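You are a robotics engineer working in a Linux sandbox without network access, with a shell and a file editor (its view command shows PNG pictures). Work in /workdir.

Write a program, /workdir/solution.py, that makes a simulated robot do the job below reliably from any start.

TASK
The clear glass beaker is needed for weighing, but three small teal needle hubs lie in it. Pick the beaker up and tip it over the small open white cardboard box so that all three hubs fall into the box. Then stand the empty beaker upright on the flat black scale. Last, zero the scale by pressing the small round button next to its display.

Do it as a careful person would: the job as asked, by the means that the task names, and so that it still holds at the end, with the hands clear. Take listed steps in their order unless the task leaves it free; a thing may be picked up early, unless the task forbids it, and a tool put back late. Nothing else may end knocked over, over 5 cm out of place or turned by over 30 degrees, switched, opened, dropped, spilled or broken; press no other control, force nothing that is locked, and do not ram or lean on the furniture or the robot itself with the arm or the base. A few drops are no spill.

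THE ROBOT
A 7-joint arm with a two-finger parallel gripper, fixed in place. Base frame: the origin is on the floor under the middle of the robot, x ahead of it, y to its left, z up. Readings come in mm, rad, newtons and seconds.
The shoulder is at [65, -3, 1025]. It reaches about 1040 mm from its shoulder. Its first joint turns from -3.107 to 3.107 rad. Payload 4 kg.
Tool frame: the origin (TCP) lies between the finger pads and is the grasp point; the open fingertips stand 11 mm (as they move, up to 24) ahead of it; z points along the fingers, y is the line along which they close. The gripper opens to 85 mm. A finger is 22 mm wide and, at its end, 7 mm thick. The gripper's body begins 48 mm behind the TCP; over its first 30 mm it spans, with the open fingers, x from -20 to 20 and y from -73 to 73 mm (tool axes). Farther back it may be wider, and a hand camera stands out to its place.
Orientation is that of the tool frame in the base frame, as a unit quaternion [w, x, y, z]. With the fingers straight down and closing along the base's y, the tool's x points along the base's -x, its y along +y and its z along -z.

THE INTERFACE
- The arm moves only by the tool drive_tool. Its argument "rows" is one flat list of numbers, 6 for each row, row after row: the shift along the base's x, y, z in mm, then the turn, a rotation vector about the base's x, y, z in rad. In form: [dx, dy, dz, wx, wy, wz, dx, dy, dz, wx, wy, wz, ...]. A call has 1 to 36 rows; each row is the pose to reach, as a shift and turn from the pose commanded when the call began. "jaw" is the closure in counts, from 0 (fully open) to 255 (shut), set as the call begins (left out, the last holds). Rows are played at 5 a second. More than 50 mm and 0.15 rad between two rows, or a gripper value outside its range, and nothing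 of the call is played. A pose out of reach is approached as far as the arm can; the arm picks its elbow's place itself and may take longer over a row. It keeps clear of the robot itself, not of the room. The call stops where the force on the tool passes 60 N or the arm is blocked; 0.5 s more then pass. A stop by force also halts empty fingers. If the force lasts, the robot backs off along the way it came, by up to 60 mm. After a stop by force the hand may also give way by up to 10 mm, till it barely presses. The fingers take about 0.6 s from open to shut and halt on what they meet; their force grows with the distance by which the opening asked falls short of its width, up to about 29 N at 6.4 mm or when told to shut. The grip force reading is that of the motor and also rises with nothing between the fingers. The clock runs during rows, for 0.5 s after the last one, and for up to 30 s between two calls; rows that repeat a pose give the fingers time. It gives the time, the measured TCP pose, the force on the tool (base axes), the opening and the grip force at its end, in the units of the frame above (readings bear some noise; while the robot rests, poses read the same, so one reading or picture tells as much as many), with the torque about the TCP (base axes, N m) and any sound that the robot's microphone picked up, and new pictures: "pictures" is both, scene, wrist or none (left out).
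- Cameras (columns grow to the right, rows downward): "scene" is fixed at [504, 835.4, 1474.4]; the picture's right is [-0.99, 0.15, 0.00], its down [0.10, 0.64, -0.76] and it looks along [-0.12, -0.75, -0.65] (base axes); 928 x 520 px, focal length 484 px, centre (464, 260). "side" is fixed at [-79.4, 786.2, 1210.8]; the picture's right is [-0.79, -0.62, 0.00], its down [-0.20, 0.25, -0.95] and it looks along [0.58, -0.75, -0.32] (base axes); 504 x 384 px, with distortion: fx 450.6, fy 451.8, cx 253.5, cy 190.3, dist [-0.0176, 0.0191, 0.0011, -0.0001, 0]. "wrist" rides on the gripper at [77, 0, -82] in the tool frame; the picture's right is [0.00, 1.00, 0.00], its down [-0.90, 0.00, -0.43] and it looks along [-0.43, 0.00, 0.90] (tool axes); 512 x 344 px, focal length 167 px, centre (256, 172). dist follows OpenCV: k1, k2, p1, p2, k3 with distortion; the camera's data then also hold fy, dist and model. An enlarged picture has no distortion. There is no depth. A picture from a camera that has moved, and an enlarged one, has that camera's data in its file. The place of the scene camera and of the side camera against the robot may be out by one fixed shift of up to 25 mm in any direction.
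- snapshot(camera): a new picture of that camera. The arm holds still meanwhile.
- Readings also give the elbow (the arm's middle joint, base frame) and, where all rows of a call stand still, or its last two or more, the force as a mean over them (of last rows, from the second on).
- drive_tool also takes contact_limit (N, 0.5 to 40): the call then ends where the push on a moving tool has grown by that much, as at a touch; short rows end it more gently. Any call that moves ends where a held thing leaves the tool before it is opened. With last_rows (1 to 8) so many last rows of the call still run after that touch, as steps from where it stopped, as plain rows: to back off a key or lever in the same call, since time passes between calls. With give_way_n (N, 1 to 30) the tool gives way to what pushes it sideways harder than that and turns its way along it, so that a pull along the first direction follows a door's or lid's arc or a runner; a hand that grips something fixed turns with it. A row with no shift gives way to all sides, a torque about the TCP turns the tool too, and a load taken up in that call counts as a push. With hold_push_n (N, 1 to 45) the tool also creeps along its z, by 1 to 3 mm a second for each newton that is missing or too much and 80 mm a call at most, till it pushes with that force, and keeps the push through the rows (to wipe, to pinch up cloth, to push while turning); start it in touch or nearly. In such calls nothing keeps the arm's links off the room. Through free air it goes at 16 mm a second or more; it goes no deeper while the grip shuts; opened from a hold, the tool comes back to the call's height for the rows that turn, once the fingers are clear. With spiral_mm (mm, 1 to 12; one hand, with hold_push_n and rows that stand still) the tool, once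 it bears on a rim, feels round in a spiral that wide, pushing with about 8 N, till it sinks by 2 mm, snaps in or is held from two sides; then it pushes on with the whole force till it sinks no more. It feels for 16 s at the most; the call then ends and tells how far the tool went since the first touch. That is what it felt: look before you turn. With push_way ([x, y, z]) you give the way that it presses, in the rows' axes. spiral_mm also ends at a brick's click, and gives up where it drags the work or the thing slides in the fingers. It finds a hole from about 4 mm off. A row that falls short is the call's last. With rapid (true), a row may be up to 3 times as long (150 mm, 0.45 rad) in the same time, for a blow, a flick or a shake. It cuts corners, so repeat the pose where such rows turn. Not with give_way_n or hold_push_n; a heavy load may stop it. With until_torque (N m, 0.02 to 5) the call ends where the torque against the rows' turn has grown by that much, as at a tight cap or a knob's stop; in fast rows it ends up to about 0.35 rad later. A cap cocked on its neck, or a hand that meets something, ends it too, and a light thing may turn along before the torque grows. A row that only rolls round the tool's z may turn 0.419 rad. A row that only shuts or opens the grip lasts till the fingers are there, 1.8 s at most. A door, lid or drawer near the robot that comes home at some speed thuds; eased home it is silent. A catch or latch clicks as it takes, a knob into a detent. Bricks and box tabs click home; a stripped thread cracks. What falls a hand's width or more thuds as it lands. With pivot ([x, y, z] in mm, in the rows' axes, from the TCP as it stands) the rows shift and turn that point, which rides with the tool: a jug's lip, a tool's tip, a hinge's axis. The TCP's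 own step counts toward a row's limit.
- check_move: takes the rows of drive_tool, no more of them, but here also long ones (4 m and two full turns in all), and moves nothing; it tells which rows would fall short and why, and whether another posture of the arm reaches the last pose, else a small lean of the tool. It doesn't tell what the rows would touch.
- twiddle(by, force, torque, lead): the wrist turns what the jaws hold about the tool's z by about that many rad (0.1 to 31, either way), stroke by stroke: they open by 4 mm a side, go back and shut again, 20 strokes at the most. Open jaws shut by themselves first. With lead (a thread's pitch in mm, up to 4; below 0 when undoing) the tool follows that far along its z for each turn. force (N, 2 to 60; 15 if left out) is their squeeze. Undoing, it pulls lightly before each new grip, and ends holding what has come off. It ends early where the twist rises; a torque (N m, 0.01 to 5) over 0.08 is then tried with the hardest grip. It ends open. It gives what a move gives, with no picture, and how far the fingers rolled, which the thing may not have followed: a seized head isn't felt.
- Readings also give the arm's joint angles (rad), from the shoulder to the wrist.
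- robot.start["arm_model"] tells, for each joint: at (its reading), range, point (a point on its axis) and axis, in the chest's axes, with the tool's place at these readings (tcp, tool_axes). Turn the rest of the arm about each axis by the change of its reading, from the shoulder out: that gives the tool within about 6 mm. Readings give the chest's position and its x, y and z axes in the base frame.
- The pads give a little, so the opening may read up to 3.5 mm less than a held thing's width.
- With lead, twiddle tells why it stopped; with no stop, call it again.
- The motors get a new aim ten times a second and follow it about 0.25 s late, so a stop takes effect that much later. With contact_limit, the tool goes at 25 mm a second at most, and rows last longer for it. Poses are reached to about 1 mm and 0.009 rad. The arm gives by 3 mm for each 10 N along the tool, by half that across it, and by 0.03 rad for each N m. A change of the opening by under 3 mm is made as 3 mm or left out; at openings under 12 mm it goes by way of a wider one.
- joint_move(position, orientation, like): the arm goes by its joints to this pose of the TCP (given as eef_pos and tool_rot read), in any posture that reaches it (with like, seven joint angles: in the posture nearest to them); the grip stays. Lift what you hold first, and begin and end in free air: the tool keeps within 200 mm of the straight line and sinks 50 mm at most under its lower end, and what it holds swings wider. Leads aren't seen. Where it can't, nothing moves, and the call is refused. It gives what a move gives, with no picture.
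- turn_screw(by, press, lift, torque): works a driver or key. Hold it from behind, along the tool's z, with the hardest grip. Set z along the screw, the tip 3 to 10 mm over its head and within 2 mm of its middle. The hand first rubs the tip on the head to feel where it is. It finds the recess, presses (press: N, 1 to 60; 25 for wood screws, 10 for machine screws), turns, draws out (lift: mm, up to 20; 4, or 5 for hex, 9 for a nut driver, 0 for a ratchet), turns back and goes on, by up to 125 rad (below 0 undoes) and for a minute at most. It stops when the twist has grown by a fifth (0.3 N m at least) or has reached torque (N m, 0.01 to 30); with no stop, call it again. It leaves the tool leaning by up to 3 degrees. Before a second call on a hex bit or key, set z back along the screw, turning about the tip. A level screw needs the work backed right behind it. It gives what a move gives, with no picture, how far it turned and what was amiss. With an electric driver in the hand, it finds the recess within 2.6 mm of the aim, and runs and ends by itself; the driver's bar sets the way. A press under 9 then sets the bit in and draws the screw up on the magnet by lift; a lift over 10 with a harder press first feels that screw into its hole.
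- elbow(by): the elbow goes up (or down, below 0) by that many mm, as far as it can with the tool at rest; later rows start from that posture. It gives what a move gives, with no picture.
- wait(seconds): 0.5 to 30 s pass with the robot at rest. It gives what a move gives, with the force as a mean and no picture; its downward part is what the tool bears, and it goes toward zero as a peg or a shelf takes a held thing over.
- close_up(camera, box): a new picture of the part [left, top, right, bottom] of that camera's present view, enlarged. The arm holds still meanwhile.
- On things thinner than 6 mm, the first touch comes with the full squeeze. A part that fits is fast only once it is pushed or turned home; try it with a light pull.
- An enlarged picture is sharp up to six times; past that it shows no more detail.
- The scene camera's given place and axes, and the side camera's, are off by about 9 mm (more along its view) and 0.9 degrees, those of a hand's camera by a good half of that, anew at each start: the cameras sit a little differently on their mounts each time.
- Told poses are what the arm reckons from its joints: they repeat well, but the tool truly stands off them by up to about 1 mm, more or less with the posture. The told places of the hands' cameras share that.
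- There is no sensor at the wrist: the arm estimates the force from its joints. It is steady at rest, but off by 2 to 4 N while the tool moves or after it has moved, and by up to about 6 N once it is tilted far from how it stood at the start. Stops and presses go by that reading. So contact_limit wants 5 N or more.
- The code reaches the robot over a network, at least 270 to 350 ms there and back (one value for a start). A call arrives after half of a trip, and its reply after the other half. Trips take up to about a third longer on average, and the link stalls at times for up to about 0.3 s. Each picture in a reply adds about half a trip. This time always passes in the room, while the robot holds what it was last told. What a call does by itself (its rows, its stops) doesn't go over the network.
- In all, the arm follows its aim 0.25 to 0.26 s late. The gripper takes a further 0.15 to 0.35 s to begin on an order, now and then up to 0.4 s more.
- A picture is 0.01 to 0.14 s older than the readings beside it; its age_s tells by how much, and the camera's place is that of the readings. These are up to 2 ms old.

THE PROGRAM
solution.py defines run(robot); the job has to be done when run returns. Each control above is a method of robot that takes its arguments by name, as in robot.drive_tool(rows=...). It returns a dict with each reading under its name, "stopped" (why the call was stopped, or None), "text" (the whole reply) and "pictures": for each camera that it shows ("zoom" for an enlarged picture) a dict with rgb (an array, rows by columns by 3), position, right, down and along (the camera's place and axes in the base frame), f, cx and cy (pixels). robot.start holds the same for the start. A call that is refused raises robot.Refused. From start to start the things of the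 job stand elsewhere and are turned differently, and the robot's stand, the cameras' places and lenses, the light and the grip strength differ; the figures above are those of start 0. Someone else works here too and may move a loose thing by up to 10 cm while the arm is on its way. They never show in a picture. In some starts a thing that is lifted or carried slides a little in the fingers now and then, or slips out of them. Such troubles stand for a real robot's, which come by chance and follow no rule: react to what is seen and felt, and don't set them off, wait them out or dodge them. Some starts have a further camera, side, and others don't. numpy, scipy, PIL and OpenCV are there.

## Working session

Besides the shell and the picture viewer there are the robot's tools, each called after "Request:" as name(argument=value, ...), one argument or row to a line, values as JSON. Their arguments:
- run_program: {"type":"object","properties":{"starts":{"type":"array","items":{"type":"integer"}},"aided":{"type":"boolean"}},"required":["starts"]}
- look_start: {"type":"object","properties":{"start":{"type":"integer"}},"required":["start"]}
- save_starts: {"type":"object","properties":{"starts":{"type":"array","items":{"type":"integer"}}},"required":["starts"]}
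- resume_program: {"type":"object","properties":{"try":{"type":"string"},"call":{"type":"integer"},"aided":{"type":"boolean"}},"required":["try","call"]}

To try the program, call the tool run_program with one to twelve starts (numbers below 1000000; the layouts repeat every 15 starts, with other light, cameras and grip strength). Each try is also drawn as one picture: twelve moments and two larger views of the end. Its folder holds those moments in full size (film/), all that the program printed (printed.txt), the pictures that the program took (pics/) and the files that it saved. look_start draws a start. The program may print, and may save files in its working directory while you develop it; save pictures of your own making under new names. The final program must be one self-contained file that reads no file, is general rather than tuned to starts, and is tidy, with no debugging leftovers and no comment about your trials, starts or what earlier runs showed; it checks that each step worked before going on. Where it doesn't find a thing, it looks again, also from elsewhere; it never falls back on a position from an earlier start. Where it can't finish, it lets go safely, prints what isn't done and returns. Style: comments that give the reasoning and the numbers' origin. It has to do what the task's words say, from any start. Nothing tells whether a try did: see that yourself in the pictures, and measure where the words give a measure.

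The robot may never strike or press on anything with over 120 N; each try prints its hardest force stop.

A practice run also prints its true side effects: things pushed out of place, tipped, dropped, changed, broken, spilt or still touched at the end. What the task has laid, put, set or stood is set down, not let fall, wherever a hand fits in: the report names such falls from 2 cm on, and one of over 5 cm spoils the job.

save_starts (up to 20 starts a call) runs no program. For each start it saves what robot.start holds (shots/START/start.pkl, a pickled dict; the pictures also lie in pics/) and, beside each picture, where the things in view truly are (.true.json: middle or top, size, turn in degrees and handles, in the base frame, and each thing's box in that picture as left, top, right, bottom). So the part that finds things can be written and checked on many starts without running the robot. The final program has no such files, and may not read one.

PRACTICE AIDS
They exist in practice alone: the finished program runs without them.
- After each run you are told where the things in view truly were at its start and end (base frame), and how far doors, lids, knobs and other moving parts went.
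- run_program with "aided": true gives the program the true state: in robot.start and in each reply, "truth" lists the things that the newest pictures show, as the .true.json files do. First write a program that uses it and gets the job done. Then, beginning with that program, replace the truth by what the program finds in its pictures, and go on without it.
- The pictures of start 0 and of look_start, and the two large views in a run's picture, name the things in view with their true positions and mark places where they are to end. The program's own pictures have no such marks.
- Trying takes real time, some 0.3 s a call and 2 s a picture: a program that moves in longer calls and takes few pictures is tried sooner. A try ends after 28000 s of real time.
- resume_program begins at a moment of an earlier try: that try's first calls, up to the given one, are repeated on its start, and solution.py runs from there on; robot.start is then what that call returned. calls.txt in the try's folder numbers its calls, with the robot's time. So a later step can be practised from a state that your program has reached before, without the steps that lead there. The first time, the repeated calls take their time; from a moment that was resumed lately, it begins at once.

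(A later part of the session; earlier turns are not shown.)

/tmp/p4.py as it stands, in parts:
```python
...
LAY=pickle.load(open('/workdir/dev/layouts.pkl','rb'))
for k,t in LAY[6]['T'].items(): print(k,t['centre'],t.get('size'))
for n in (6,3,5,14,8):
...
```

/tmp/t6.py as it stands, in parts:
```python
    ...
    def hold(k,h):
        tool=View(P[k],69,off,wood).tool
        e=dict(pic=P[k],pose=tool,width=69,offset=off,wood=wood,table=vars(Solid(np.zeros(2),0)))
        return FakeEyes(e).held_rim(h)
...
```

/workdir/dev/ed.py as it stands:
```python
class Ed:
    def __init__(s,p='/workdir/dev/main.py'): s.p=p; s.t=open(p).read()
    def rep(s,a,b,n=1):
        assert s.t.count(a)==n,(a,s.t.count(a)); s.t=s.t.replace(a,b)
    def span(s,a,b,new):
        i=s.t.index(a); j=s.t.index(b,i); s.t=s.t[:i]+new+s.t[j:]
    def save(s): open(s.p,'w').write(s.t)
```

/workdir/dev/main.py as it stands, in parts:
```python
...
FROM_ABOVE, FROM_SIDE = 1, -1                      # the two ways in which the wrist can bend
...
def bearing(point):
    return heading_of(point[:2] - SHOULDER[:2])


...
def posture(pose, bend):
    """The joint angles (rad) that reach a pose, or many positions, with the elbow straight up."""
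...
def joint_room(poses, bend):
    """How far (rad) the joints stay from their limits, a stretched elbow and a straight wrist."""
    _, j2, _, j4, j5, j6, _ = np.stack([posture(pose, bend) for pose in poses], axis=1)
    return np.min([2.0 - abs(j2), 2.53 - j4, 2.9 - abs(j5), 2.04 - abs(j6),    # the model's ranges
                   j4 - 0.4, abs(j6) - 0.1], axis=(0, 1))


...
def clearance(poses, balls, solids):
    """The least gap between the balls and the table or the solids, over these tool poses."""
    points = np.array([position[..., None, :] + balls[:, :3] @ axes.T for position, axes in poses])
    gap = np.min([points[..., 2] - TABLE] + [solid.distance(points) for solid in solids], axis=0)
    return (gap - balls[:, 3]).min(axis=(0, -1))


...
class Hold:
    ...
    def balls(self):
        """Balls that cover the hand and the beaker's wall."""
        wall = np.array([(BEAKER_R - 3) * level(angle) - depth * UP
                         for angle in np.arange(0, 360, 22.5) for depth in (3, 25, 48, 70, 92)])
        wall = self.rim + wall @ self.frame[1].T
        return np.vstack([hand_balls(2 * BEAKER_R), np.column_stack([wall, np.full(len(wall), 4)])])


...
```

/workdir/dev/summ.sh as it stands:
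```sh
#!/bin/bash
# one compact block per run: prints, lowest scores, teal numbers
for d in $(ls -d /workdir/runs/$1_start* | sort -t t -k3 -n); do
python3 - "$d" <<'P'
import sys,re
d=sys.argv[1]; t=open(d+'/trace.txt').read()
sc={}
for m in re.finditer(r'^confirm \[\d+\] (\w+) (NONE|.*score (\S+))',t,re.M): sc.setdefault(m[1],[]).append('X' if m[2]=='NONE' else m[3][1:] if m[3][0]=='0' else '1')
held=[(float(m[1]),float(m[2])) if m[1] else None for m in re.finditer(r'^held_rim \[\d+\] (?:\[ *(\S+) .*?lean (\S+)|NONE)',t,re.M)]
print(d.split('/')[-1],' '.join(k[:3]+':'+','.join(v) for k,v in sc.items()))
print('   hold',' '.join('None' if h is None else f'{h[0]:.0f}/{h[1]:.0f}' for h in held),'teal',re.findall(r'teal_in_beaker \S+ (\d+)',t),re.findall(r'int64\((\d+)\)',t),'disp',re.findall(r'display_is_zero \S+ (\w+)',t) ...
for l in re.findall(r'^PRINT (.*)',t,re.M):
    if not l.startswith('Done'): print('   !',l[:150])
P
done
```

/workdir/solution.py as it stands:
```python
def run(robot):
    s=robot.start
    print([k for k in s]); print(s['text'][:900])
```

```bash
cd /workdir && sed -i "s/print(k,t\['centre'\],t.get('size'))/print(k,t.get('centre'),t.get('size'))/" /tmp/p4.py && python3 /tmp/p4.py
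```

```text
lab beaker [498.0, -2.0, 797.0] [75.0, 71.0, 95.0]
needle box [831.0, -11.0, 779.0] [105.0, 85.0, 58.0]
kitchen scale pan None [146.0, 140.0]
kitchen scale tare button [520.0, 374.0, 769.0] None
alcohol bottle cap [550.0, 300.0, 893.0] [33.0, 33.0, 16.0]
alcohol bottle [550.0, 300.0, 824.0] [60.0, 60.0, 148.0]
kitchen scale [465.0, 460.0, 759.0] [170.0, 220.0, 18.0]
sharps bin flap [686.0, 378.0, 898.0] None
sharps bin [700.0, 340.0, 817.0] [119.0, 113.0, 134.0]
fishing line spool [865.0, 162.0, 760.0] [89.0, 89.0, 21.0]
brown line [885.0, 113.0, 751.0] None
empty blister strip [970.0, 324.0, 778.0] [94.0, 94.0, 6.0]
broken needle hub [510.0, -18.0, 756.0] [8.0, 7.0, 20.0]
layout 6 box [831. -11. 779.]
   33.7 off 0.0 way 1 jr 0.63 j7 2.60 gap 34 bare 19 wr 869 foot [833. 122. 785.]
   33.0 off -15.0 way 1 jr 0.64 j7 2.30 gap 34 bare 23 wr 928 foot [867. 117. 785.]
   29.9 off 15.0 way 1 jr 0.66 j7 2.88 gap 34 bare 47 wr 814 foot [798. 118. 785.]
   22.8 off 0.0 way -1 jr 0.63 j7 2.60 gap 34 bare 4 wr 1081 foot [ 829. -144.  785.]
   21.3 off 15.0 way -1 jr 0.63 j7 2.30 gap 34 bare 4 wr 1126 foot [ 864. -140.  785.]
   20.7 off 30.0 way -1 jr 0.62 j7 1.98 gap 34 bare 5 wr 1160 foot [ 896. -127.  785.]
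layout 3 box [547.  64. 779.]
   54.8 off 45.0 way -1 jr 0.41 j7 2.47 gap 34 bare 91 wr 575 foot [653. -17. 785.]
   54.4 off 60.0 way -1 jr 0.66 j7 2.26 gap 34 bare 88 wr 587 foot [670.  13. 785.]
   54.3 off 75.0 way -1 jr 0.52 j7 2.11 gap 34 bare 89 wr 592 foot [679.  47. 785.]
   46.2 off 90.0 way -1 jr 0.26 j7 2.01 gap 34 bare 89 wr 589 foot [679.  81. 785.]
   42.9 off 30.0 way -1 jr 0.19 j7 2.68 gap 34 bare 85 wr 555 foot [628. -42. 785.]
   40.9 off 60.0 way 1 jr 0.21 j7 2.89 gap 34 bare 74 wr 555 foot [424. 115. 785.]
layout 5 box [723.  42. 779.]
   49.0 off 0.0 way -1 jr 0.48 j7 2.61 gap 34 bare 69 wr 766 foot [731. -91. 785.]
   48.2 off 15.0 way -1 jr 0.55 j7 2.48 gap 34 bare 76 wr 793 foot [766. -84. 785.]
   47.7 off 30.0 way -1 jr 0.72 j7 2.27 gap 34 bare 89 wr 809 foot [797. -69. 785.]
   47.6 off 45.0 way -1 jr 0.68 j7 2.03 gap 34 bare 85 wr 814 foot [823. -46. 785.]
   45.8 off -15.0 way -1 jr 0.37 j7 2.72 gap 34 bare 71 wr 729 foot [697. -89. 785.]
   38.6 off 30.0 way 1 jr 0.35 j7 2.90 gap 24 bare 102 wr 407 foot [649. 153. 785.]
layout 14 box [543. -43. 779.]
   50.3 off 75.0 way -1 jr 0.52 j7 2.12 gap 34 bare 71 wr 723 foot [668. -89. 785.]
   45.8 off 90.0 way -1 jr 0.29 j7 2.02 gap 34 bare 96 wr 660 foot [676. -55. 785.]
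   44.8 off -30.0 way 1 jr 0.18 j7 2.70 gap 34 bare 83 wr 458 foot [620.  66. 785.]
   42.8 off 60.0 way -1 jr 0.64 j7 2.27 gap 34 bare 40 wr 779 foot [ 652. -120.  785.]
   39.0 off 60.0 way 1 jr 0.19 j7 2.88 gap 34 bare 83 wr 649 foot [434.  34. 785.]
   33.5 off 45.0 way -1 jr 0.40 j7 2.48 gap 34 bare 15 wr 826 foot [ 628. -145.  785.]
layout 8 box [572. -84. 779.]
   37.8 off -15.0 way 1 jr 0.10 j7 2.72 gap 34 bare 89 wr 536 foot [627.  37. 785.]
   37.6 off 60.0 way 1 jr 0.27 j7 2.96 gap 34 bare 86 wr 531 foot [469.   0. 785.]
   34.4 off -30.0 way 1 jr 0.27 j7 2.61 gap 18 bare 83 wr 601 foot [656.  19. 785.]
   33.7 off 75.0 way -1 jr 0.50 j7 2.04 gap 34 bare 21 wr 890 foot [ 693. -139.  785.]
   27.8 off 60.0 way -1 jr 0.70 j7 2.19 gap 34 bare 5 wr 924 foot [ 675. -168.  785.]
   26.3 off 45.0 way -1 jr 0.49 j7 2.40 gap 34 bare 2 wr 947 foot [ 650. -192.  785.]
```

```bash
cd /workdir && python3 - <<'E'
import sys; sys.path.insert(0,'dev')
from ed import Ed
e=Ed()
e.span("            # The roll winds up the last joint","                # It is best begun",
"""            # The roll winds up the last joint, whose range ends at 3.05 rad; 0.1 is kept in hand.
            wound = np.abs(np.unwrap([posture(pose, FROM_SIDE)[6] for pose in path])).max()
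            room, gap = joint_room(path, FROM_SIDE), clearance(path, hold.balls(), solids)
            if wound < 2.95 and room > 0.05 and gap > 8:
""")
e.save()
E
sed -n '/^def plan_pour/,/^def plan_carry/p' dev/main.py; python3 /tmp/p2.py; cat dev/main.py dev/hook.py > solution.py
```

```text
def plan_pour(hold, box, solids, foot_now, pan, bare):
    """The heading and the way of the roll for the pour."""
    scored = []
    for heading in bearing(box.place) + np.arange(-75, 91, 15.0):
        for way in (-1, 1):
            path = pour_path(hold, box, heading, way)
            # The roll winds up the last joint, whose range ends at 3.05 rad; 0.1 is kept in hand.
            wound = np.abs(np.unwrap([posture(pose, FROM_SIDE)[6] for pose in path])).max()
            room, gap = joint_room(path, FROM_SIDE), clearance(path, hold.balls(), solids)
            if wound < 2.95 and room > 0.05 and gap > 8:
                # It is best begun over bare table, and on the way from here to the pan.
                foot = hold.foot(path[0])
                way_round = apart(foot_now, foot) + apart(foot, pan)
                score = min(gap, 30) + 60 * min(room, 0.4) + 0.3 * min(bare(foot), 60)
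                scored.append((score - 0.03 * way_round, (heading, way)))
    return best_plan(scored, 'pour')


def plan_carry(hold, start, goal, solids, table):
0 h -73 37/1 17 bare 76 pourgap 34 room 0.22  | n 13 zmax 35 gap 21 room 0.09 | n 19 zmax 35 gap 30 room 0.10 t 0.6 2.0
1 h -52 -40/1 17 bare 70 pourgap 29 room 0.42  | n 13 zmax 35 gap 21 room 0.30 | n 21 zmax 35 gap 25 room 0.18 t 0.6 1.7
2 h -55 15/1 18 bare 84 pourgap 34 room 0.58  | n 10 zmax 35 gap 21 room 0.25 | n 20 zmax 35 gap 29 room 0.13 t 0.6 1.7
3 h 47 52/-1 17 bare 91 pourgap 34 room 0.41  | n 5 zmax 35 gap 22 room 0.66 | n 30 zmax 35 gap 23 room 0.10 t 0.6 1.7
4 h -60 26/1 15 bare 82 pourgap 34 room 0.39  | n 12 zmax 35 gap 21 room 0.13 | n 23 zmax 35 gap 27 room 0.13 t 0.6 1.7
5 h -28 34/1 18 bare 102 pourgap 24 room 0.35  | n 8 zmax 35 gap 21 room 0.15 | n 16 zmax 35 gap 25 room 0.09 t 0.6 1.7
6 h -50 14/1 25 bare 47 pourgap 34 room 0.66  | n 13 zmax 35 gap 22 room 0.25 | n 24 zmax 35 gap 26 room 0.21 t 0.6 1.8
7 h -69 -6/1 8 bare 99 pourgap 34 room 0.29  | n 13 zmax 35 gap 21 room 0.11 | n 24 zmax 35 gap 21 room 0.14 t 0.6 1.8
8 h -32 -24/1 15 bare 89 pourgap 34 room 0.10  | n 4 zmax 35 gap 21 room 0.30 | n 20 zmax 35 gap 24 room 0.19 t 0.6 1.8
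9 h -55 41/1 15 bare 83 pourgap 34 room 0.22  | n 15 zmax 35 gap 22 room 0.13 | n 20 zmax 35 gap 24 room 0.11 t 0.6 1.8
10 h -58 -1/1 25 bare 83 pourgap 34 room 0.42  | n 11 zmax 35 gap 21 room 0.22 | n 20 zmax 35 gap 28 room 0.21 t 0.6 1.8
11 h -37 -29/1 8 bare 77 pourgap 34 room 0.30  | n 5 zmax 35 gap 22 room 0.37 | n 21 zmax 35 gap 26 room 0.17 t 0.4 1.4
12 h -72 31/1 8 bare 88 pourgap 34 room 0.23  | n 14 zmax 35 gap 21 room 0.10 | n 21 zmax 35 gap 21 room 0.14 t 0.4 1.5
13 h -68 -14/1 8 bare 83 pourgap 34 room 0.42  | n 10 zmax 35 gap 21 room 0.20 | n 22 zmax 35 gap 26 room 0.17 t 0.4 1.3
14 h -18 70/-1 17 bare 71 pourgap 34 room 0.52  | n 10 zmax 35 gap 19 room 0.43 | n 28 zmax 35 gap 20 room 0.15 t 0.5 1.4
```

View /tmp/a.png

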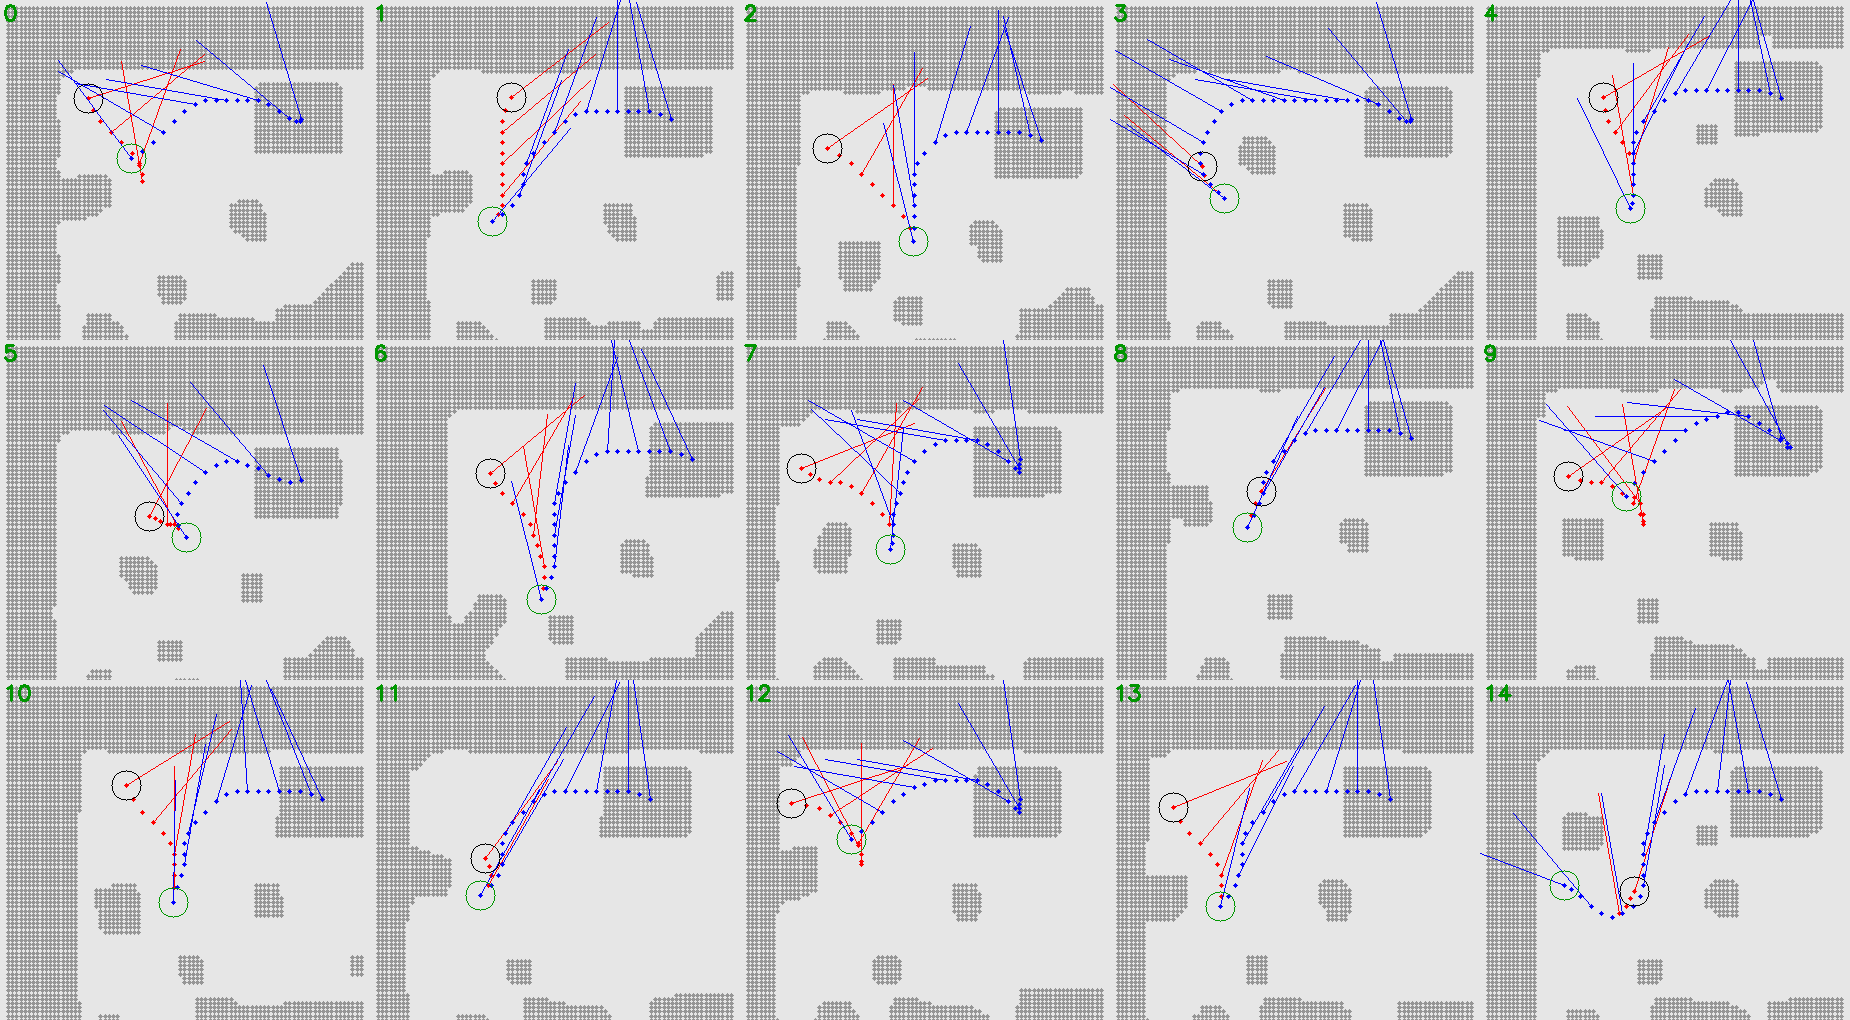

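```bash
cd /workdir && python3 - <<'E'
import sys; sys.path.insert(0,'dev')
from ed import Ed
e=Ed()
e.rep("""    for heading in bearing(box.place) + np.arange(-75, 91, 15.0):
        for way in (-1, 1):
""","""    for offset in np.arange(-75, 91, 15.0):
        heading = bearing(box.place) + offset
        for way in (-1, 1):
""")
e.rep("scored.append((score - 0.03 * way_round, (heading, way)))","scored.append((score - 0.03 * way_round - 0.06 * abs(offset), (heading, way)))")
e.save()
E
python3 /tmp/p2.py; cat dev/main.py dev/hook.py > solution.py
```

```text
0 h -73 -23/1 17 bare 72 pourgap 34 room 0.29  | n 12 zmax 35 gap 21 room 0.22 | n 20 zmax 35 gap 22 room 0.18 t 0.6 2.0
1 h -52 -40/1 17 bare 70 pourgap 29 room 0.42  | n 13 zmax 35 gap 21 room 0.30 | n 21 zmax 35 gap 25 room 0.18 t 0.6 1.8
2 h -55 15/1 18 bare 84 pourgap 34 room 0.58  | n 10 zmax 35 gap 21 room 0.25 | n 20 zmax 35 gap 29 room 0.13 t 0.5 1.4
3 h 47 52/-1 17 bare 91 pourgap 34 room 0.41  | n 5 zmax 35 gap 22 room 0.66 | n 30 zmax 35 gap 23 room 0.10 t 0.4 1.5
4 h -60 11/1 15 bare 82 pourgap 34 room 0.40  | n 12 zmax 35 gap 21 room 0.13 | n 23 zmax 35 gap 27 room 0.19 t 0.4 1.4
5 h -28 4/-1 18 bare 69 pourgap 34 room 0.48  | n 9 zmax 35 gap 21 room 0.13 | n 23 zmax 35 gap 21 room 0.11 t 0.4 1.3
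6 h -50 14/1 25 bare 47 pourgap 34 room 0.66  | n 13 zmax 35 gap 22 room 0.25 | n 24 zmax 35 gap 26 room 0.21 t 0.4 1.4
7 h -69 -6/1 8 bare 99 pourgap 34 room 0.29  | n 13 zmax 35 gap 21 room 0.11 | n 24 zmax 35 gap 21 room 0.14 t 0.4 1.4
8 h -32 -24/1 15 bare 89 pourgap 34 room 0.10  | n 4 zmax 35 gap 21 room 0.30 | n 20 zmax 35 gap 24 room 0.19 t 0.4 1.4
9 h -55 -19/1 15 bare 84 pourgap 34 room 0.28  | n 11 zmax 35 gap 22 room 0.30 | n 22 zmax 35 gap 27 room 0.19 t 0.4 1.4
10 h -58 -1/1 25 bare 83 pourgap 34 room 0.42  | n 11 zmax 35 gap 21 room 0.22 | n 20 zmax 35 gap 28 room 0.21 t 0.4 1.4
11 h -37 -29/1 8 bare 77 pourgap 34 room 0.30  | n 5 zmax 35 gap 22 room 0.37 | n 21 zmax 35 gap 26 room 0.17 t 0.4 1.5
12 h -72 -29/1 8 bare 90 pourgap 34 room 0.30  | n 12 zmax 35 gap 21 room 0.23 | n 21 zmax 35 gap 26 room 0.17 t 0.6 1.5
13 h -68 -14/1 8 bare 83 pourgap 34 room 0.42  | n 10 zmax 35 gap 21 room 0.20 | n 22 zmax 35 gap 26 room 0.17 t 0.4 1.4
14 h -18 70/-1 17 bare 71 pourgap 34 room 0.52  | n 10 zmax 35 gap 19 room 0.43 | n 28 zmax 35 gap 20 room 0.15 t 0.4 1.4
```

Request:
run_program(
  starts=[417,4,0,1,2,5,8,14,424,305],
  aided=true,
)

```text
start 417: the program ran to its end; ended at 191 s after 84 calls; force stops 0; side effects: none; picture: runs/029_start417/film.png
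truly, at the start (base frame, mm): lab beaker middle [473.0, -168.0, 797.0], turned -97.0 degrees; needle box middle [629.0, -138.0, 779.0], turned -171.0 degrees; kitchen scale pan top [465.0, 378.0, 768.0], turned 0.0 degrees; kitchen scale tare button middle [520.0, 274.0, 769.0], slid to -0.0 (shut 0.0, open 2.0); alcohol bottle cap middle [550.0, 200.0, 893.0], turned 10.0 degrees; alcohol bottle middle [550.0, 200.0, 824.0], turned 10.0 degrees; sharps bin flap middle [686.0, 278.0, 898.0], turned to 150.0 degrees (shut 0.0, open 150.0); sharps bin middle [700.0, 240.0, 817.0], turned 20.0 degrees; kitchen scale middle [465.0, 360.0, 759.0], turned 0.0 degrees
truly, at the end (base frame, mm): lab beaker middle [462.0, 378.0, 815.0], turned -11.0 degrees; needle box middle [629.0, -138.0, 779.0], turned -171.0 degrees; kitchen scale pan top [465.0, 378.0, 768.0], turned 0.0 degrees; kitchen scale tare button middle [520.0, 274.0, 769.0], slid to -0.0 (shut 0.0, open 2.0); alcohol bottle cap middle [550.0, 200.0, 893.0], turned 10.0 degrees; alcohol bottle middle [550.0, 200.0, 824.0], turned 10.0 degrees; kitchen scale middle [465.0, 360.0, 759.0], turned 0.0 degrees; sharps bin flap middle [686.0, 278.0, 898.0], turned to 150.0 degrees (shut 0.0, open 150.0); sharps bin middle [700.0, 240.0, 817.0], turned 20.0 degrees
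truly, parts that move: kitchen scale tare button slides from 0 (shut) to 2 (open) mm: -0 at the start, -0 to 1.4 on the way, -0 at the end; sharps bin flap turns from 0 (shut) to 150 (open) degrees: 150 at the start, 150 to 150 on the way, 150 at the end
Done: empty the beaker
Done: get all three hubs into the box
Done: stand the beaker on the scale
Done: zero the scale

start 4: the program ran to its end; ended at 195 s after 84 calls; force stops 0; side effects: none; picture: runs/029_start4/film.png
truly, at the start (base frame, mm): lab beaker middle [413.0, 3.0, 797.0], turned 76.0 degrees; needle box middle [733.0, -52.0, 779.0], turned -86.0 degrees; kitchen scale pan top [415.0, 428.0, 768.0], turned 0.0 degrees; kitchen scale tare button middle [470.0, 324.0, 769.0], slid to -0.0 (shut 0.0, open 2.0)
truly, at the end (base frame, mm): lab beaker middle [417.0, 428.0, 815.0], turned 150.0 degrees; needle box middle [733.0, -52.0, 779.0], turned -86.0 degrees; kitchen scale pan top [415.0, 428.0, 768.0], turned 0.0 degrees; kitchen scale tare button middle [470.0, 324.0, 769.0], slid to -0.0 (shut 0.0, open 2.0); alcohol bottle cap middle [500.0, 250.0, 893.0], turned 10.0 degrees; alcohol bottle middle [500.0, 250.0, 824.0], turned 10.0 degrees; kitchen scale middle [415.0, 410.0, 759.0], turned 0.0 degrees; sharps bin flap middle [636.0, 328.0, 898.0], turned to 150.0 degrees (shut 0.0, open 150.0); sharps bin middle [650.0, 290.0, 817.0], turned 20.0 degrees
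truly, parts that move: kitchen scale tare button slides from 0 (shut) to 2 (open) mm: -0 at the start, -0 to 1.1 on the way, -0 at the end; sharps bin flap turns from 0 (shut) to 150 (open) degrees: 150 at the start, 150 to 150 on the way, 150 at the end
Done: empty the beaker
Done: get all three hubs into the box
Done: stand the beaker on the scale
Done: zero the scale

start 0: the program ran to its end; ended at 188 s after 84 calls; force stops 0; side effects: none; picture: runs/029_start0/film.png
truly, at the start (base frame, mm): lab beaker middle [414.0, -79.0, 797.0], turned -170.0 degrees; needle box middle [636.0, -83.0, 779.0], turned -76.0 degrees; kitchen scale pan top [465.0, 428.0, 768.0], turned 0.0 degrees; kitchen scale tare button middle [520.0, 324.0, 769.0], slid to -0.0 (shut 0.0, open 2.0); alcohol bottle cap middle [550.0, 250.0, 893.0], turned 10.0 degrees
truly, at the end (base frame, mm): lab beaker middle [467.0, 431.0, 815.0], turned -87.0 degrees; needle box middle [636.0, -83.0, 779.0], turned -76.0 degrees; kitchen scale pan top [465.0, 428.0, 768.0], turned 0.0 degrees; kitchen scale tare button middle [520.0, 324.0, 769.0], slid to -0.0 (shut 0.0, open 2.0); alcohol bottle cap middle [550.0, 250.0, 893.0], turned 10.0 degrees; alcohol bottle middle [550.0, 250.0, 824.0], turned 10.0 degrees; kitchen scale middle [465.0, 410.0, 759.0], turned 0.0 degrees; sharps bin flap middle [686.0, 328.0, 898.0], turned to 150.0 degrees (shut 0.0, open 150.0); sharps bin middle [700.0, 290.0, 817.0], turned 20.0 degrees
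truly, parts that move: kitchen scale tare button slides from 0 (shut) to 2 (open) mm: -0 at the start, -0 to 0.9 on the way, -0 at the end; sharps bin flap turns from 0 (shut) to 150 (open) degrees: 150 at the start, 150 to 150 on the way, 150 at the end
Done: empty the beaker
Done: get all three hubs into the box
Done: stand the beaker on the scale
Done: zero the scale

start 1: the program ran to its end; ended at 298 s after 122 calls; force stops 0; side effects: none; picture: runs/029_start1/film.png
truly, at the start (base frame, mm): lab beaker middle [412.0, 48.0, 797.0], turned -7.0 degrees; needle box middle [622.0, -101.0, 779.0], turned 100.0 degrees; kitchen scale pan top [465.0, 428.0, 768.0], turned 0.0 degrees; kitchen scale tare button middle [520.0, 324.0, 769.0], slid to -0.0 (shut 0.0, open 2.0)
truly, at the end (base frame, mm): lab beaker middle [467.0, 431.0, 815.0], turned 63.0 degrees; needle box middle [622.0, -101.0, 779.0], turned 100.0 degrees; kitchen scale pan top [465.0, 428.0, 768.0], turned 0.0 degrees; kitchen scale tare button middle [520.0, 324.0, 769.0], slid to -0.0 (shut 0.0, open 2.0); alcohol bottle cap middle [550.0, 250.0, 893.0], turned 10.0 degrees; alcohol bottle middle [550.0, 250.0, 824.0], turned 10.0 degrees; kitchen scale middle [465.0, 410.0, 759.0], turned 0.0 degrees; sharps bin flap middle [686.0, 328.0, 898.0], turned to 150.0 degrees (shut 0.0, open 150.0); sharps bin middle [700.0, 290.0, 817.0], turned 20.0 degrees
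truly, parts that move: kitchen scale tare button slides from 0 (shut) to 2 (open) mm: -0 at the start, -0 to 1.3 on the way, -0 at the end; sharps bin flap turns from 0 (shut) to 150 (open) degrees: 150 at the start, 150 to 150 on the way, 150 at the end
Setback: the beaker has slid too far in the fingers.
Done: empty the beaker
Done: get all three hubs into the box
Done: stand the beaker on the scale
Done: zero the scale

start 2: the program ran to its end; ended at 194 s after 82 calls; force stops 0; side effects: none; picture: runs/029_start2/film.png
truly, at the start (base frame, mm): lab beaker middle [534.0, -81.0, 797.0], turned -120.0 degrees; needle box middle [789.0, -5.0, 779.0], turned -85.0 degrees; kitchen scale pan top [515.0, 428.0, 768.0], turned 0.0 degrees; kitchen scale tare button middle [570.0, 324.0, 769.0], slid to -0.0 (shut 0.0, open 2.0)
truly, at the end (base frame, mm): lab beaker middle [516.0, 430.0, 815.0], turned -47.0 degrees; needle box middle [789.0, -5.0, 779.0], turned -85.0 degrees; kitchen scale pan top [515.0, 428.0, 768.0], turned 0.0 degrees; kitchen scale tare button middle [570.0, 324.0, 769.0], slid to -0.0 (shut 0.0, open 2.0); alcohol bottle cap middle [600.0, 250.0, 893.0], turned 10.0 degrees; alcohol bottle middle [600.0, 250.0, 824.0], turned 10.0 degrees; kitchen scale middle [515.0, 410.0, 759.0], turned 0.0 degrees; sharps bin flap middle [736.0, 328.0, 898.0], turned to 150.0 degrees (shut 0.0, open 150.0); sharps bin middle [750.0, 290.0, 817.0], turned 20.0 degrees
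truly, parts that move: kitchen scale tare button slides from 0 (shut) to 2 (open) mm: -0 at the start, -0 to 0.9 on the way, -0 at the end; sharps bin flap turns from 0 (shut) to 150 (open) degrees: 150 at the start, 150 to 150 on the way, 150 at the end
Done: empty the beaker
Done: get all three hubs into the box
Done: stand the beaker on the scale
Done: zero the scale

start 5: the program ran to its end; ended at 178 s after 80 calls; force stops 0; side effects: none; picture: runs/029_start5/film.png
truly, at the start (base frame, mm): lab beaker middle [600.0, 65.0, 797.0], turned 86.0 degrees; needle box middle [723.0, 42.0, 779.0], turned 41.0 degrees; kitchen scale pan top [515.0, 428.0, 768.0], turned 0.0 degrees; kitchen scale tare button middle [570.0, 324.0, 769.0], slid to -0.0 (shut 0.0, open 2.0)
truly, at the end (base frame, mm): lab beaker middle [519.0, 425.0, 815.0], turned 132.0 degrees; needle box middle [723.0, 42.0, 779.0], turned 41.0 degrees; kitchen scale pan top [515.0, 428.0, 768.0], turned 0.0 degrees; kitchen scale tare button middle [570.0, 324.0, 769.0], slid to -0.0 (shut 0.0, open 2.0); alcohol bottle cap middle [600.0, 250.0, 893.0], turned 10.0 degrees; alcohol bottle middle [600.0, 250.0, 824.0], turned 10.0 degrees; kitchen scale middle [515.0, 410.0, 759.0], turned 0.0 degrees; sharps bin flap middle [736.0, 328.0, 898.0], turned to 150.0 degrees (shut 0.0, open 150.0); sharps bin middle [750.0, 290.0, 817.0], turned 20.0 degrees
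truly, parts that move: kitchen scale tare button slides from 0 (shut) to 2 (open) mm: -0 at the start, -0 to 1.4 on the way, -0 at the end; sharps bin flap turns from 0 (shut) to 150 (open) degrees: 150 at the start, 150 to 150 on the way, 150 at the end
Done: empty the beaker
Done: get all three hubs into the box
Done: stand the beaker on the scale
Done: zero the scale

start 8: the program ran to its end; ended at 180 s after 80 calls; force stops 0; side effects: none; picture: runs/029_start8/film.png
truly, at the start (base frame, mm): lab beaker middle [541.0, 70.0, 797.0], turned -127.0 degrees; needle box middle [572.0, -84.0, 779.0], turned -160.0 degrees; broken needle hub middle [524.0, 81.0, 756.0], turned -127.0 degrees; broken needle hub middle [526.0, 67.0, 756.0], turned -127.0 degrees; kitchen scale pan top [415.0, 428.0, 768.0], turned 0.0 degrees; kitchen scale tare button middle [470.0, 324.0, 769.0], slid to -0.0 (shut 0.0, open 2.0); alcohol bottle cap middle [500.0, 250.0, 893.0], turned 10.0 degrees; alcohol bottle middle [500.0, 250.0, 824.0], turned 10.0 degrees; sharps bin flap middle [636.0, 328.0, 898.0], turned to 150.0 degrees (shut 0.0, open 150.0); kitchen scale middle [415.0, 410.0, 759.0], turned 0.0 degrees; sharps bin middle [650.0, 290.0, 817.0], turned 20.0 degrees
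truly, at the end (base frame, mm): lab beaker middle [416.0, 430.0, 815.0], turned -80.0 degrees; needle box middle [572.0, -84.0, 779.0], turned -161.0 degrees; kitchen scale pan top [415.0, 428.0, 768.0], turned 0.0 degrees; kitchen scale tare button middle [470.0, 324.0, 769.0], slid to -0.0 (shut 0.0, open 2.0); alcohol bottle cap middle [500.0, 250.0, 893.0], turned 10.0 degrees; alcohol bottle middle [500.0, 250.0, 824.0], turned 10.0 degrees; kitchen scale middle [415.0, 410.0, 759.0], turned 0.0 degrees; sharps bin flap middle [636.0, 328.0, 898.0], turned to 150.0 degrees (shut 0.0, open 150.0); sharps bin middle [650.0, 290.0, 817.0], turned 20.0 degrees
truly, parts that move: kitchen scale tare button slides from 0 (shut) to 2 (open) mm: -0 at the start, -0 to 1.5 on the way, -0 at the end; sharps bin flap turns from 0 (shut) to 150 (open) degrees: 150 at the start, 150 to 150 on the way, 150 at the end
Done: empty the beaker
Done: get all three hubs into the box
Done: stand the beaker on the scale
Done: zero the scale

start 14: the program ran to its end; ended at 191 s after 84 calls; force stops 0; side effects: none; picture: runs/029_start14/film.png
truly, at the start (base frame, mm): lab beaker middle [683.0, 78.0, 797.0], turned 122.0 degrees; needle box middle [543.0, -43.0, 779.0], turned -102.0 degrees; kitchen scale pan top [465.0, 428.0, 768.0], turned 0.0 degrees; kitchen scale tare button middle [520.0, 324.0, 769.0], slid to -0.0 (shut 0.0, open 2.0); alcohol bottle cap middle [550.0, 250.0, 893.0], turned 10.0 degrees; alcohol bottle middle [550.0, 250.0, 824.0], turned 10.0 degrees; sharps bin flap middle [686.0, 328.0, 898.0], turned to 150.0 degrees (shut 0.0, open 150.0); kitchen scale middle [465.0, 410.0, 759.0], turned 0.0 degrees
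truly, at the end (base frame, mm): lab beaker middle [469.0, 427.0, 815.0], turned 152.0 degrees; needle box middle [543.0, -43.0, 779.0], turned -102.0 degrees; kitchen scale pan top [465.0, 428.0, 768.0], turned 0.0 degrees; kitchen scale tare button middle [520.0, 324.0, 769.0], slid to -0.0 (shut 0.0, open 2.0); alcohol bottle cap middle [550.0, 250.0, 893.0], turned 10.0 degrees; alcohol bottle middle [550.0, 250.0, 824.0], turned 10.0 degrees; kitchen scale middle [465.0, 410.0, 759.0], turned 0.0 degrees; sharps bin flap middle [686.0, 328.0, 898.0], turned to 150.0 degrees (shut 0.0, open 150.0); sharps bin middle [700.0, 290.0, 817.0], turned 20.0 degrees
truly, parts that move: kitchen scale tare button slides from 0 (shut) to 2 (open) mm: -0 at the start, -0 to 1.2 on the way, -0 at the end; sharps bin flap turns from 0 (shut) to 150 (open) degrees: 150 at the start, 150 to 150 on the way, 150 at the end
Done: empty the beaker
Done: get all three hubs into the box
Done: stand the beaker on the scale
Done: zero the scale

start 424: the program ran to its end; ended at 484 s after 191 calls; force stops 0; side effects: none; picture: runs/029_start424/film.png
truly, at the start (base frame, mm): lab beaker middle [413.0, 3.0, 797.0], turned 76.0 degrees; needle box middle [733.0, -52.0, 779.0], turned -86.0 degrees; kitchen scale pan top [415.0, 428.0, 768.0], turned 0.0 degrees; kitchen scale tare button middle [470.0, 324.0, 769.0], slid to -0.0 (shut 0.0, open 2.0); alcohol bottle cap middle [500.0, 250.0, 893.0], turned 10.0 degrees
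truly, at the end (base frame, mm): lab beaker middle [416.0, 429.0, 815.0], turned 150.0 degrees; needle box middle [733.0, -52.0, 779.0], turned -86.0 degrees; kitchen scale pan top [415.0, 428.0, 768.0], turned 0.0 degrees; kitchen scale tare button middle [470.0, 324.0, 769.0], slid to -0.0 (shut 0.0, open 2.0); alcohol bottle cap middle [500.0, 250.0, 893.0], turned 10.0 degrees; alcohol bottle middle [500.0, 250.0, 824.0], turned 10.0 degrees; kitchen scale middle [415.0, 410.0, 759.0], turned 0.0 degrees; sharps bin flap middle [636.0, 328.0, 898.0], turned to 150.0 degrees (shut 0.0, open 150.0); sharps bin middle [650.0, 290.0, 817.0], turned 20.0 degrees
truly, parts that move: kitchen scale tare button slides from 0 (shut) to 2 (open) mm: -0 at the start, -0 to 1.5 on the way, -0 at the end; sharps bin flap turns from 0 (shut) to 150 (open) degrees: 150 at the start, 150 to 150 on the way, 150 at the end
Setback: the beaker has slid too far in the fingers.
Setback: a move ended early: out of reach.
Setback: the beaker is not seen where it stood.
Done: empty the beaker
Done: get all three hubs into the box
Done: stand the beaker on the scale
Done: zero the scale

start 305: the program ran to its end; ended at 184 s after 80 calls; force stops 0; side effects: none; picture: runs/029_start305/film.png
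truly, at the start (base frame, mm): lab beaker middle [600.0, 65.0, 797.0], turned 86.0 degrees; needle box middle [723.0, 42.0, 779.0], turned 41.0 degrees; kitchen scale pan top [515.0, 428.0, 768.0], turned 0.0 degrees; kitchen scale tare button middle [570.0, 324.0, 769.0], slid to -0.0 (shut 0.0, open 2.0); alcohol bottle cap middle [600.0, 250.0, 893.0], turned 10.0 degrees; alcohol bottle middle [600.0, 250.0, 824.0], turned 10.0 degrees
truly, at the end (base frame, mm): lab beaker middle [519.0, 425.0, 815.0], turned 132.0 degrees; needle box middle [723.0, 42.0, 779.0], turned 41.0 degrees; kitchen scale pan top [515.0, 428.0, 768.0], turned 0.0 degrees; kitchen scale tare button middle [570.0, 324.0, 769.0], slid to -0.0 (shut 0.0, open 2.0); alcohol bottle cap middle [600.0, 250.0, 893.0], turned 10.0 degrees; alcohol bottle middle [600.0, 250.0, 824.0], turned 10.0 degrees; kitchen scale middle [515.0, 410.0, 759.0], turned 0.0 degrees; sharps bin flap middle [736.0, 328.0, 898.0], turned to 150.0 degrees (shut 0.0, open 150.0); sharps bin middle [750.0, 290.0, 817.0], turned 20.0 degrees
truly, parts that move: kitchen scale tare button slides from 0 (shut) to 2 (open) mm: -0 at the start, -0 to 1.4 on the way, -0 at the end; sharps bin flap turns from 0 (shut) to 150 (open) degrees: 150 at the start, 150 to 150 on the way, 150 at the end
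Done: empty the beaker
Done: get all three hubs into the box
Done: stand the beaker on the scale
Done: zero the scale
```

```bash
cd /workdir && bash dev/summ.sh 029; grep -n -B28 -A22 "PRINT Setback: a move" runs/029_start424/trace.txt | cut -c1-210
```

```text
029_start0 bin:.78 bot:.87 sca:1,.95,.90 box:1,.60,.99 bea:.77,.92,.73,.77,.76
   hold 44/68 44/68 43/68 44/67 44/67 44/68 45/68 44/67 44/68 45/68 45/68 45/67 45/68 45/68 teal ['174', '0'] ['307', '0'] disp ['False', 'True'] clicks 1 
029_start1 bin:.81,.79 bot:.84,.86 sca:1,1,.89,.91 box:1,1,.72,1 bea:.81,.87,.70,.74,.64,.83,.72,.74,.78
   hold 43/68 13/65 44/68 44/68 44/68 43/67 43/67 44/67 44/67 43/67 43/67 43/67 44/67 43/66 43/67 42/65 teal ['144', '0'] ['302', '0'] disp ['False', 'True'] clicks 1 
   ! Setback: the beaker has slid too far in the fingers.
029_start2 bin:.79 bot:.94 sca:1,.91,.86 box:.99,.64,1 bea:.77,.94,.85,.76,.91
   hold 44/68 44/69 44/68 44/68 44/69 44/69 44/68 44/68 44/68 44/68 44/68 44/68 44/69 teal ['108', '0'] ['376', '0'] disp ['False', 'True'] clicks 1 
029_start4 bin:.79 bot:.88 sca:1,.95,.93 box:1,.72,1 bea:.84,.90,.75,.75,.74
   hold 44/68 44/68 44/67 44/67 44/67 44/67 44/68 44/67 44/66 44/68 44/67 44/66 44/66 44/67 teal ['302', '0'] ['382', '0'] disp ['False', 'True'] clicks 1 
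029_start5 bin:.81 bot:.89 sca:1,.97,.97 box:1,.88,.99 bea:.70,.89,.82,.80,.81
   hold 43/68 43/68 43/67 43/67 43/68 43/68 43/67 42/70 43/68 43/69 43/68 43/68 teal ['241', '0'] ['283', '0'] disp ['False', 'True'] clicks 1 
029_start8 bin:.78 bot:.88 sca:1,1,1 box:1,.65,1 bea:.50,.91,.88,.71,.83
   hold 44/68 44/68 44/67 44/68 44/68 44/68 44/68 44/68 44/67 44/67 43/66 43/67 teal ['274', '0'] ['371', '0'] disp ['False', 'True'] clicks 1 
029_start14 bin:.79 bot:.85 sca:1,1,.97 box:.98,.92,1 bea:.81,.78,.66,.65,.84
   hold 43/67 43/68 43/68 43/68 40/64 40/64 37/62 37/61 37/62 37/60 37/59 36/60 37/62 37/62 teal ['243', '0'] ['233', '0'] disp ['False', 'True'] clicks 1 
029_start305 bin:.79 bot:.85 sca:1,1,1 box:1,.89,.99 bea:.68,.90,.82,.82,.84
   hold 43/68 43/68 43/67 43/67 43/68 43/68 43/67 42/69 44/67 45/63 43/68 32/67 teal ['253', '0'] ['328', '0'] disp ['False', 'True'] clicks 1 
029_start417 bin:.83 bot:.89 sca:1,.98,.93 box:1,.69,1 bea:.65,.90,.79,.81,.87
   hold 44/68 44/68 44/68 44/68 44/67 44/68 44/67 43/66 43/67 44/67 43/67 43/67 43/67 44/67 teal ['258', '0'] ['359', '0'] disp ['False', 'True'] clicks 1 
029_start424 bin:.81,.81,.80,.80 bot:.92,.90,.91,.93 sca:1,1,1,1,1,.99 box:1,.99,.58,1,.99,.99 bea:.51,.80,.82,.67,.47,.81,.83,.71,.61,.88,X,.54,.95,.80,.68,.81
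   hold 44/68 12/57 44/68 44/68 44/67 35/66 34/64 34/64 36/60 36/61 36/61 36/61 43/68 43/68 43/67 43/66 43/67 43/68 teal ['279', '0'] ['386', '0'] disp ['False', 'True'] clicks 1 
   ! Setback: the beaker has slid too far in the fingers.
   ! Setback: a move ended early: out of reach.
   ! Setback: the beaker is not seen where it stood.
84-  67 drive_tool pick_up/jaw [413.   7. 799.] [-0.9, 0.5, 0.7] 67.7 190.3  
85-held_rim [30] [43.7 -0.2 -9.2] lean 68.0 true centre in tool [0.5 0.5 5.2] tilt 0
86-  69 drive_tool pick_up/go_through [413.   6. 835.] [-1.8, 1.6, 0.6] 67.7 192.2  
87-held_rim [31] [43.7 -0.2 -9.2] lean 68.1 true centre in tool [0.4 0.1 5.8] tilt 0
88-  71 drive_tool empty_beaker/tip_over_box/carry_to/go_through [542.  77. 834.] [-0.6, 2.8, 1.1] 67.7 197.9  
89-held_rim [32] [43.7 -0.2 -9. ] lean 67.4 true centre in tool [-0.1  1.5  6.4] tilt 0
90-  73 drive_tool empty_beaker/tip_over_box/carry_to/go_through [671.  76. 835.] [0.6, 4.8, -2.0] 67.7 201.7  
91-held_rim [33] [ 34.9  -0.1 -18.2] lean 66.3 true centre in tool [-7.2  1.2  0.1] tilt 5
92-  75 drive_tool empty_beaker/tip_over_box/carry_to/go_through [716.  81. 839.] [-0.3, 6.2, 0.3] 67.7 203.9  
93-held_rim [34] [ 34.3  -0.  -18.8] lean 63.9 true centre in tool [-7.   1.4 -0.3] tilt 4
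94-teal_in_beaker [35] 279
95-  78 drive_tool empty_beaker/tip_over_box [742.  22. 866.] [1.2, 6.5, -1.0] 67.7 208.6  
96-held_rim [36] [ 34.2  -0.3 -19.1] lean 63.6 true centre in tool [-5.5  1.2 -0.2] tilt 51
97-    search box 12 [([737.0, -63.0], 0.58)]
98-confirm [37] box [736.  -66.5 808. ] yaw 93.7 score 0.58 err [  3.  -14.5]
99-  81 drive_tool empty_beaker/tip_over_box [755. -30. 866.] [-1.4, 5.6, -0.5] 67.3 218.1  
100-  82 drive_tool empty_beaker/tip_over_box [754. -39. 868.] [-1.0, 5.0, -2.5] 67.3 220.3  
101-  83 wait empty_beaker/tip_over_box [754. -39. 868.] [-1.1, 5.1, -2.5] 67.3 222.1  
102-  84 drive_tool empty_beaker/tip_over_box [745.  20. 866.] [1.0, 4.9, -1.2] 67.3 227.3  
103-held_rim [38] [ 36.2  -0.3 -20.8] lean 60.3 true centre in tool [-3.1  1.   1.6] tilt 50
104-  86 drive_tool empty_beaker/tip_over_box/right_beaker [713.  81. 837.] [-1.1, 5.5, -2.1] 67.3 231.2  
105-held_rim [39] [ 36.3  -0.  -20.4] lean 60.9 true centre in tool [-3.5  2.8  1.5] tilt 2
106-teal_in_beaker [40] 0
107-  89 drive_tool stand_on_scale/carry_to/go_through [573.  99. 836.] [-1.4, 3.6, 0.0] 67.3 237.1  
108-held_rim [41] [ 36.3  -0.2 -20.4] lean 60.6 true centre in tool [-3.4  1.1  1.2] tilt 2
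109-  91 drive_tool stand_on_scale/carry_to/go_through [449. 123. 837.] [-1.5, 3.0, 0.5] 67.3 240.8  
110-held_rim [42] [ 36.3  -0.2 -20.4] lean 61.0 true centre in tool [-4.4  1.   0.9] tilt 1
111-  93 drive_tool stand_on_scale/carry_to/go_through [434. 137. 836.] [-0.8, 3.7, 0.7] 67.3 243.1  
112:PRINT Setback: a move ended early: out of reach.
113-  94 drive_tool let_go/go_through [448. 123. 836.] [-0.9, 3.7, 1.6] 67.7 244.2  
114-  95 drive_tool let_go/set_down [449. 123. 806.] [-2.0, 1.9, 2.8] 67.7 248.2 stopped in row 15: the force on the tool changed by as much as was asked; the commanded po 
115-  96 drive_tool let_go/set_down [448. 123. 806.] [-1.5, 2.0, 2.9] 67.7 249.6 stopped in row 3: the force on the tool changed by as much as was asked; the commanded pos 
116-  97 drive_tool let_go/set_down/jaw [448. 123. 806.] [-2.2, 2.0, 2.2] 85.3 252.1  
117-  98 drive_tool let_go/set_down [383. 161. 846.] [-0.9, 3.2, -0.6] 85.3 255.3  
118-  99 drive_tool let_go/rise_to [ 384.  160. 1030.] [-0.7, 2.8, 0.6] 85.3 257.9  
119-  100 drive_tool look_round/jaw [ 384.  161. 1030.] [-0.6, 3.2, 0.9] 85.3 259.9  
120-  101 drive_tool look_round/survey/travel [ 669.  303. 1030.] [-1.3, 5.3, 0.7] 85.3 264.5  
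121-  102 joint_move look_round/survey/travel/joint_move [ 400.  330. 1060.] [0.6, 2.6, 0.3] 85.3 269.5  
122-  105 joint_move look_round/survey/travel/joint_move [ 400.   -0. 1060.] [-0.6, 2.8, -0.6] 85.3 273.4  
123-  108 joint_move look_round/survey/travel/joint_move [ 560. -160. 1050.] [-2.4, 2.8, 0.2] 85.3 281.1  
124-survey [48] offset [-6.1  1.4  9.1] wood [5.3 5.1 4.7]
125-    search bin 420.0 [([647.0, 291.0], 0.54)]
126-  111 joint_move look_round/inspect/travel/joint_move [ 575.  255. 1030.] [-0.4, 2.5, 1.6] 85.3 291.6  
127-    search bin 12 [([650.0, 294.0], 0.8)]
128-confirm [49] bin [650.  290.7 884. ] yaw 0.1 score 0.80 err [-0.   0.7]
129-    search bottle 420.0 [([500.0, 252.0], 0.92), ([488.0, 240.0], 0.12)]
130-  113 joint_move look_round/inspect/travel/joint_move [ 431.  212. 1030.] [1.4, 0.9, 1.6] 85.3 295.2  
131-    search bottle 12 [([500.0, 252.0], 0.91), ([488.0, 240.0], 0.13), ([488.0, 264.0], 0.11)]
132-confirm [50] bottle [499.5 250.2 896. ] yaw -0.0 score 0.91 err [-0.5  0.2]
133-    search scale 420.0 [([413.0, 411.0], 0.85), ([296.0, 237.0], 0.16), ([743.0, -102.0], 0.15)]
134-  115 joint_move look_round/locate/inspect/travel/joint_move [ 354.  343. 1030.] [-0.3, 1.0, 0.9] 85.3 302.2  
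```

```bash
cd /workdir && ls runs/029_start424 | head -20; grep -n "" runs/029_start424/calls.txt | sed -n 86,96p | cut -c1-400; grep -n -B12 -A8 "PRINT Setback: the beaker is not" runs/029_start424/trace.txt | cut -c1-200
```

```text
calls.txt
film
film.png
log.pkl
pics
printed.txt
solution.py
trace.txt
86:86 231.2 s drive_tool
87:87 231.6 s close_up
88:88 232.4 s close_up
89:89 237.1 s drive_tool
90:90 237.4 s close_up
91:91 240.8 s drive_tool
92:92 241.2 s close_up
93:93 243.1 s drive_tool
94:94 244.2 s drive_tool
95:95 248.2 s drive_tool
96:96 249.6 s drive_tool
141-    search beaker 420.0 [([446.0, 123.0], 0.32), ([737.0, 93.0], 0.12)]
142-  119 joint_move look_round/locate/inspect/travel/joint_move [ 366.   98. 1030.] [-1.0, 1.4, 0.0] 85.3 316.3  
143-    search beaker 12 [([446.0, 124.0], 0.61)]
144-confirm [53] beaker [445.6 124.9 845. ] yaw -11.6 score 0.61 err [-1.4  1.9]
145-  121 joint_move pick_up/reach_for_beaker/travel/joint_move [ 660.  320. 1030.] [1.5, 3.8, -0.7] 85.3 322.5  
146-  122 drive_tool pick_up/reach_for_beaker/travel [ 383.  173. 1030.] [-0.9, 3.3, 1.8] 85.3 327.3  
147-  123 drive_tool pick_up/reach_for_beaker [383. 172. 915.] [-2.5, 1.7, 2.7] 85.3 329.0  
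148-    search beaker 12 [([446.0, 123.0], 0.88)]
149-confirm [54] beaker [445.8 123.7 845. ] yaw 5.8 score 0.88 err [-1.2  0.7]
150-  125 drive_tool pick_up/reach_for_beaker [383. 171. 839.] [-0.6, 3.7, 3.4] 85.3 330.9  
151-    search beaker 12 []
152-confirm [55] beaker NONE at [445.8 123.7 845. ]
153:PRINT Setback: the beaker is not seen where it stood.
154-  127 drive_tool let_go/jaw [383. 171. 839.] [-0.5, 3.6, 2.5] 85.3 333.4  
155-  128 drive_tool let_go/rise_to [ 383.  171. 1030.] [-1.4, 2.1, 1.1] 85.3 335.6  
156-  129 drive_tool look_round/jaw [ 383.  171. 1030.] [-1.2, 2.7, 1.0] 85.3 337.6  
157-  130 drive_tool look_round/survey/travel [ 661.  318. 1030.] [-0.1, 5.5, -1.4] 85.3 342.0  
158-  131 joint_move look_round/survey/travel/joint_move [ 330.  200. 1080.] [-1.5, 2.8, 0.4] 85.3 347.7  
159-  134 joint_move look_round/survey/travel/joint_move [ 700.  200. 1040.] [-2.8, 0.9, 1.8] 85.3 353.2  
160-  137 joint_move look_round/survey/travel/joint_move [ 680. -120. 1041.] [-1.0, 2.8, 1.4] 85.3 362.7  
161-survey [61] offset [-6.1  1.4  9. ] wood [5.3 5.1 4.7]
```

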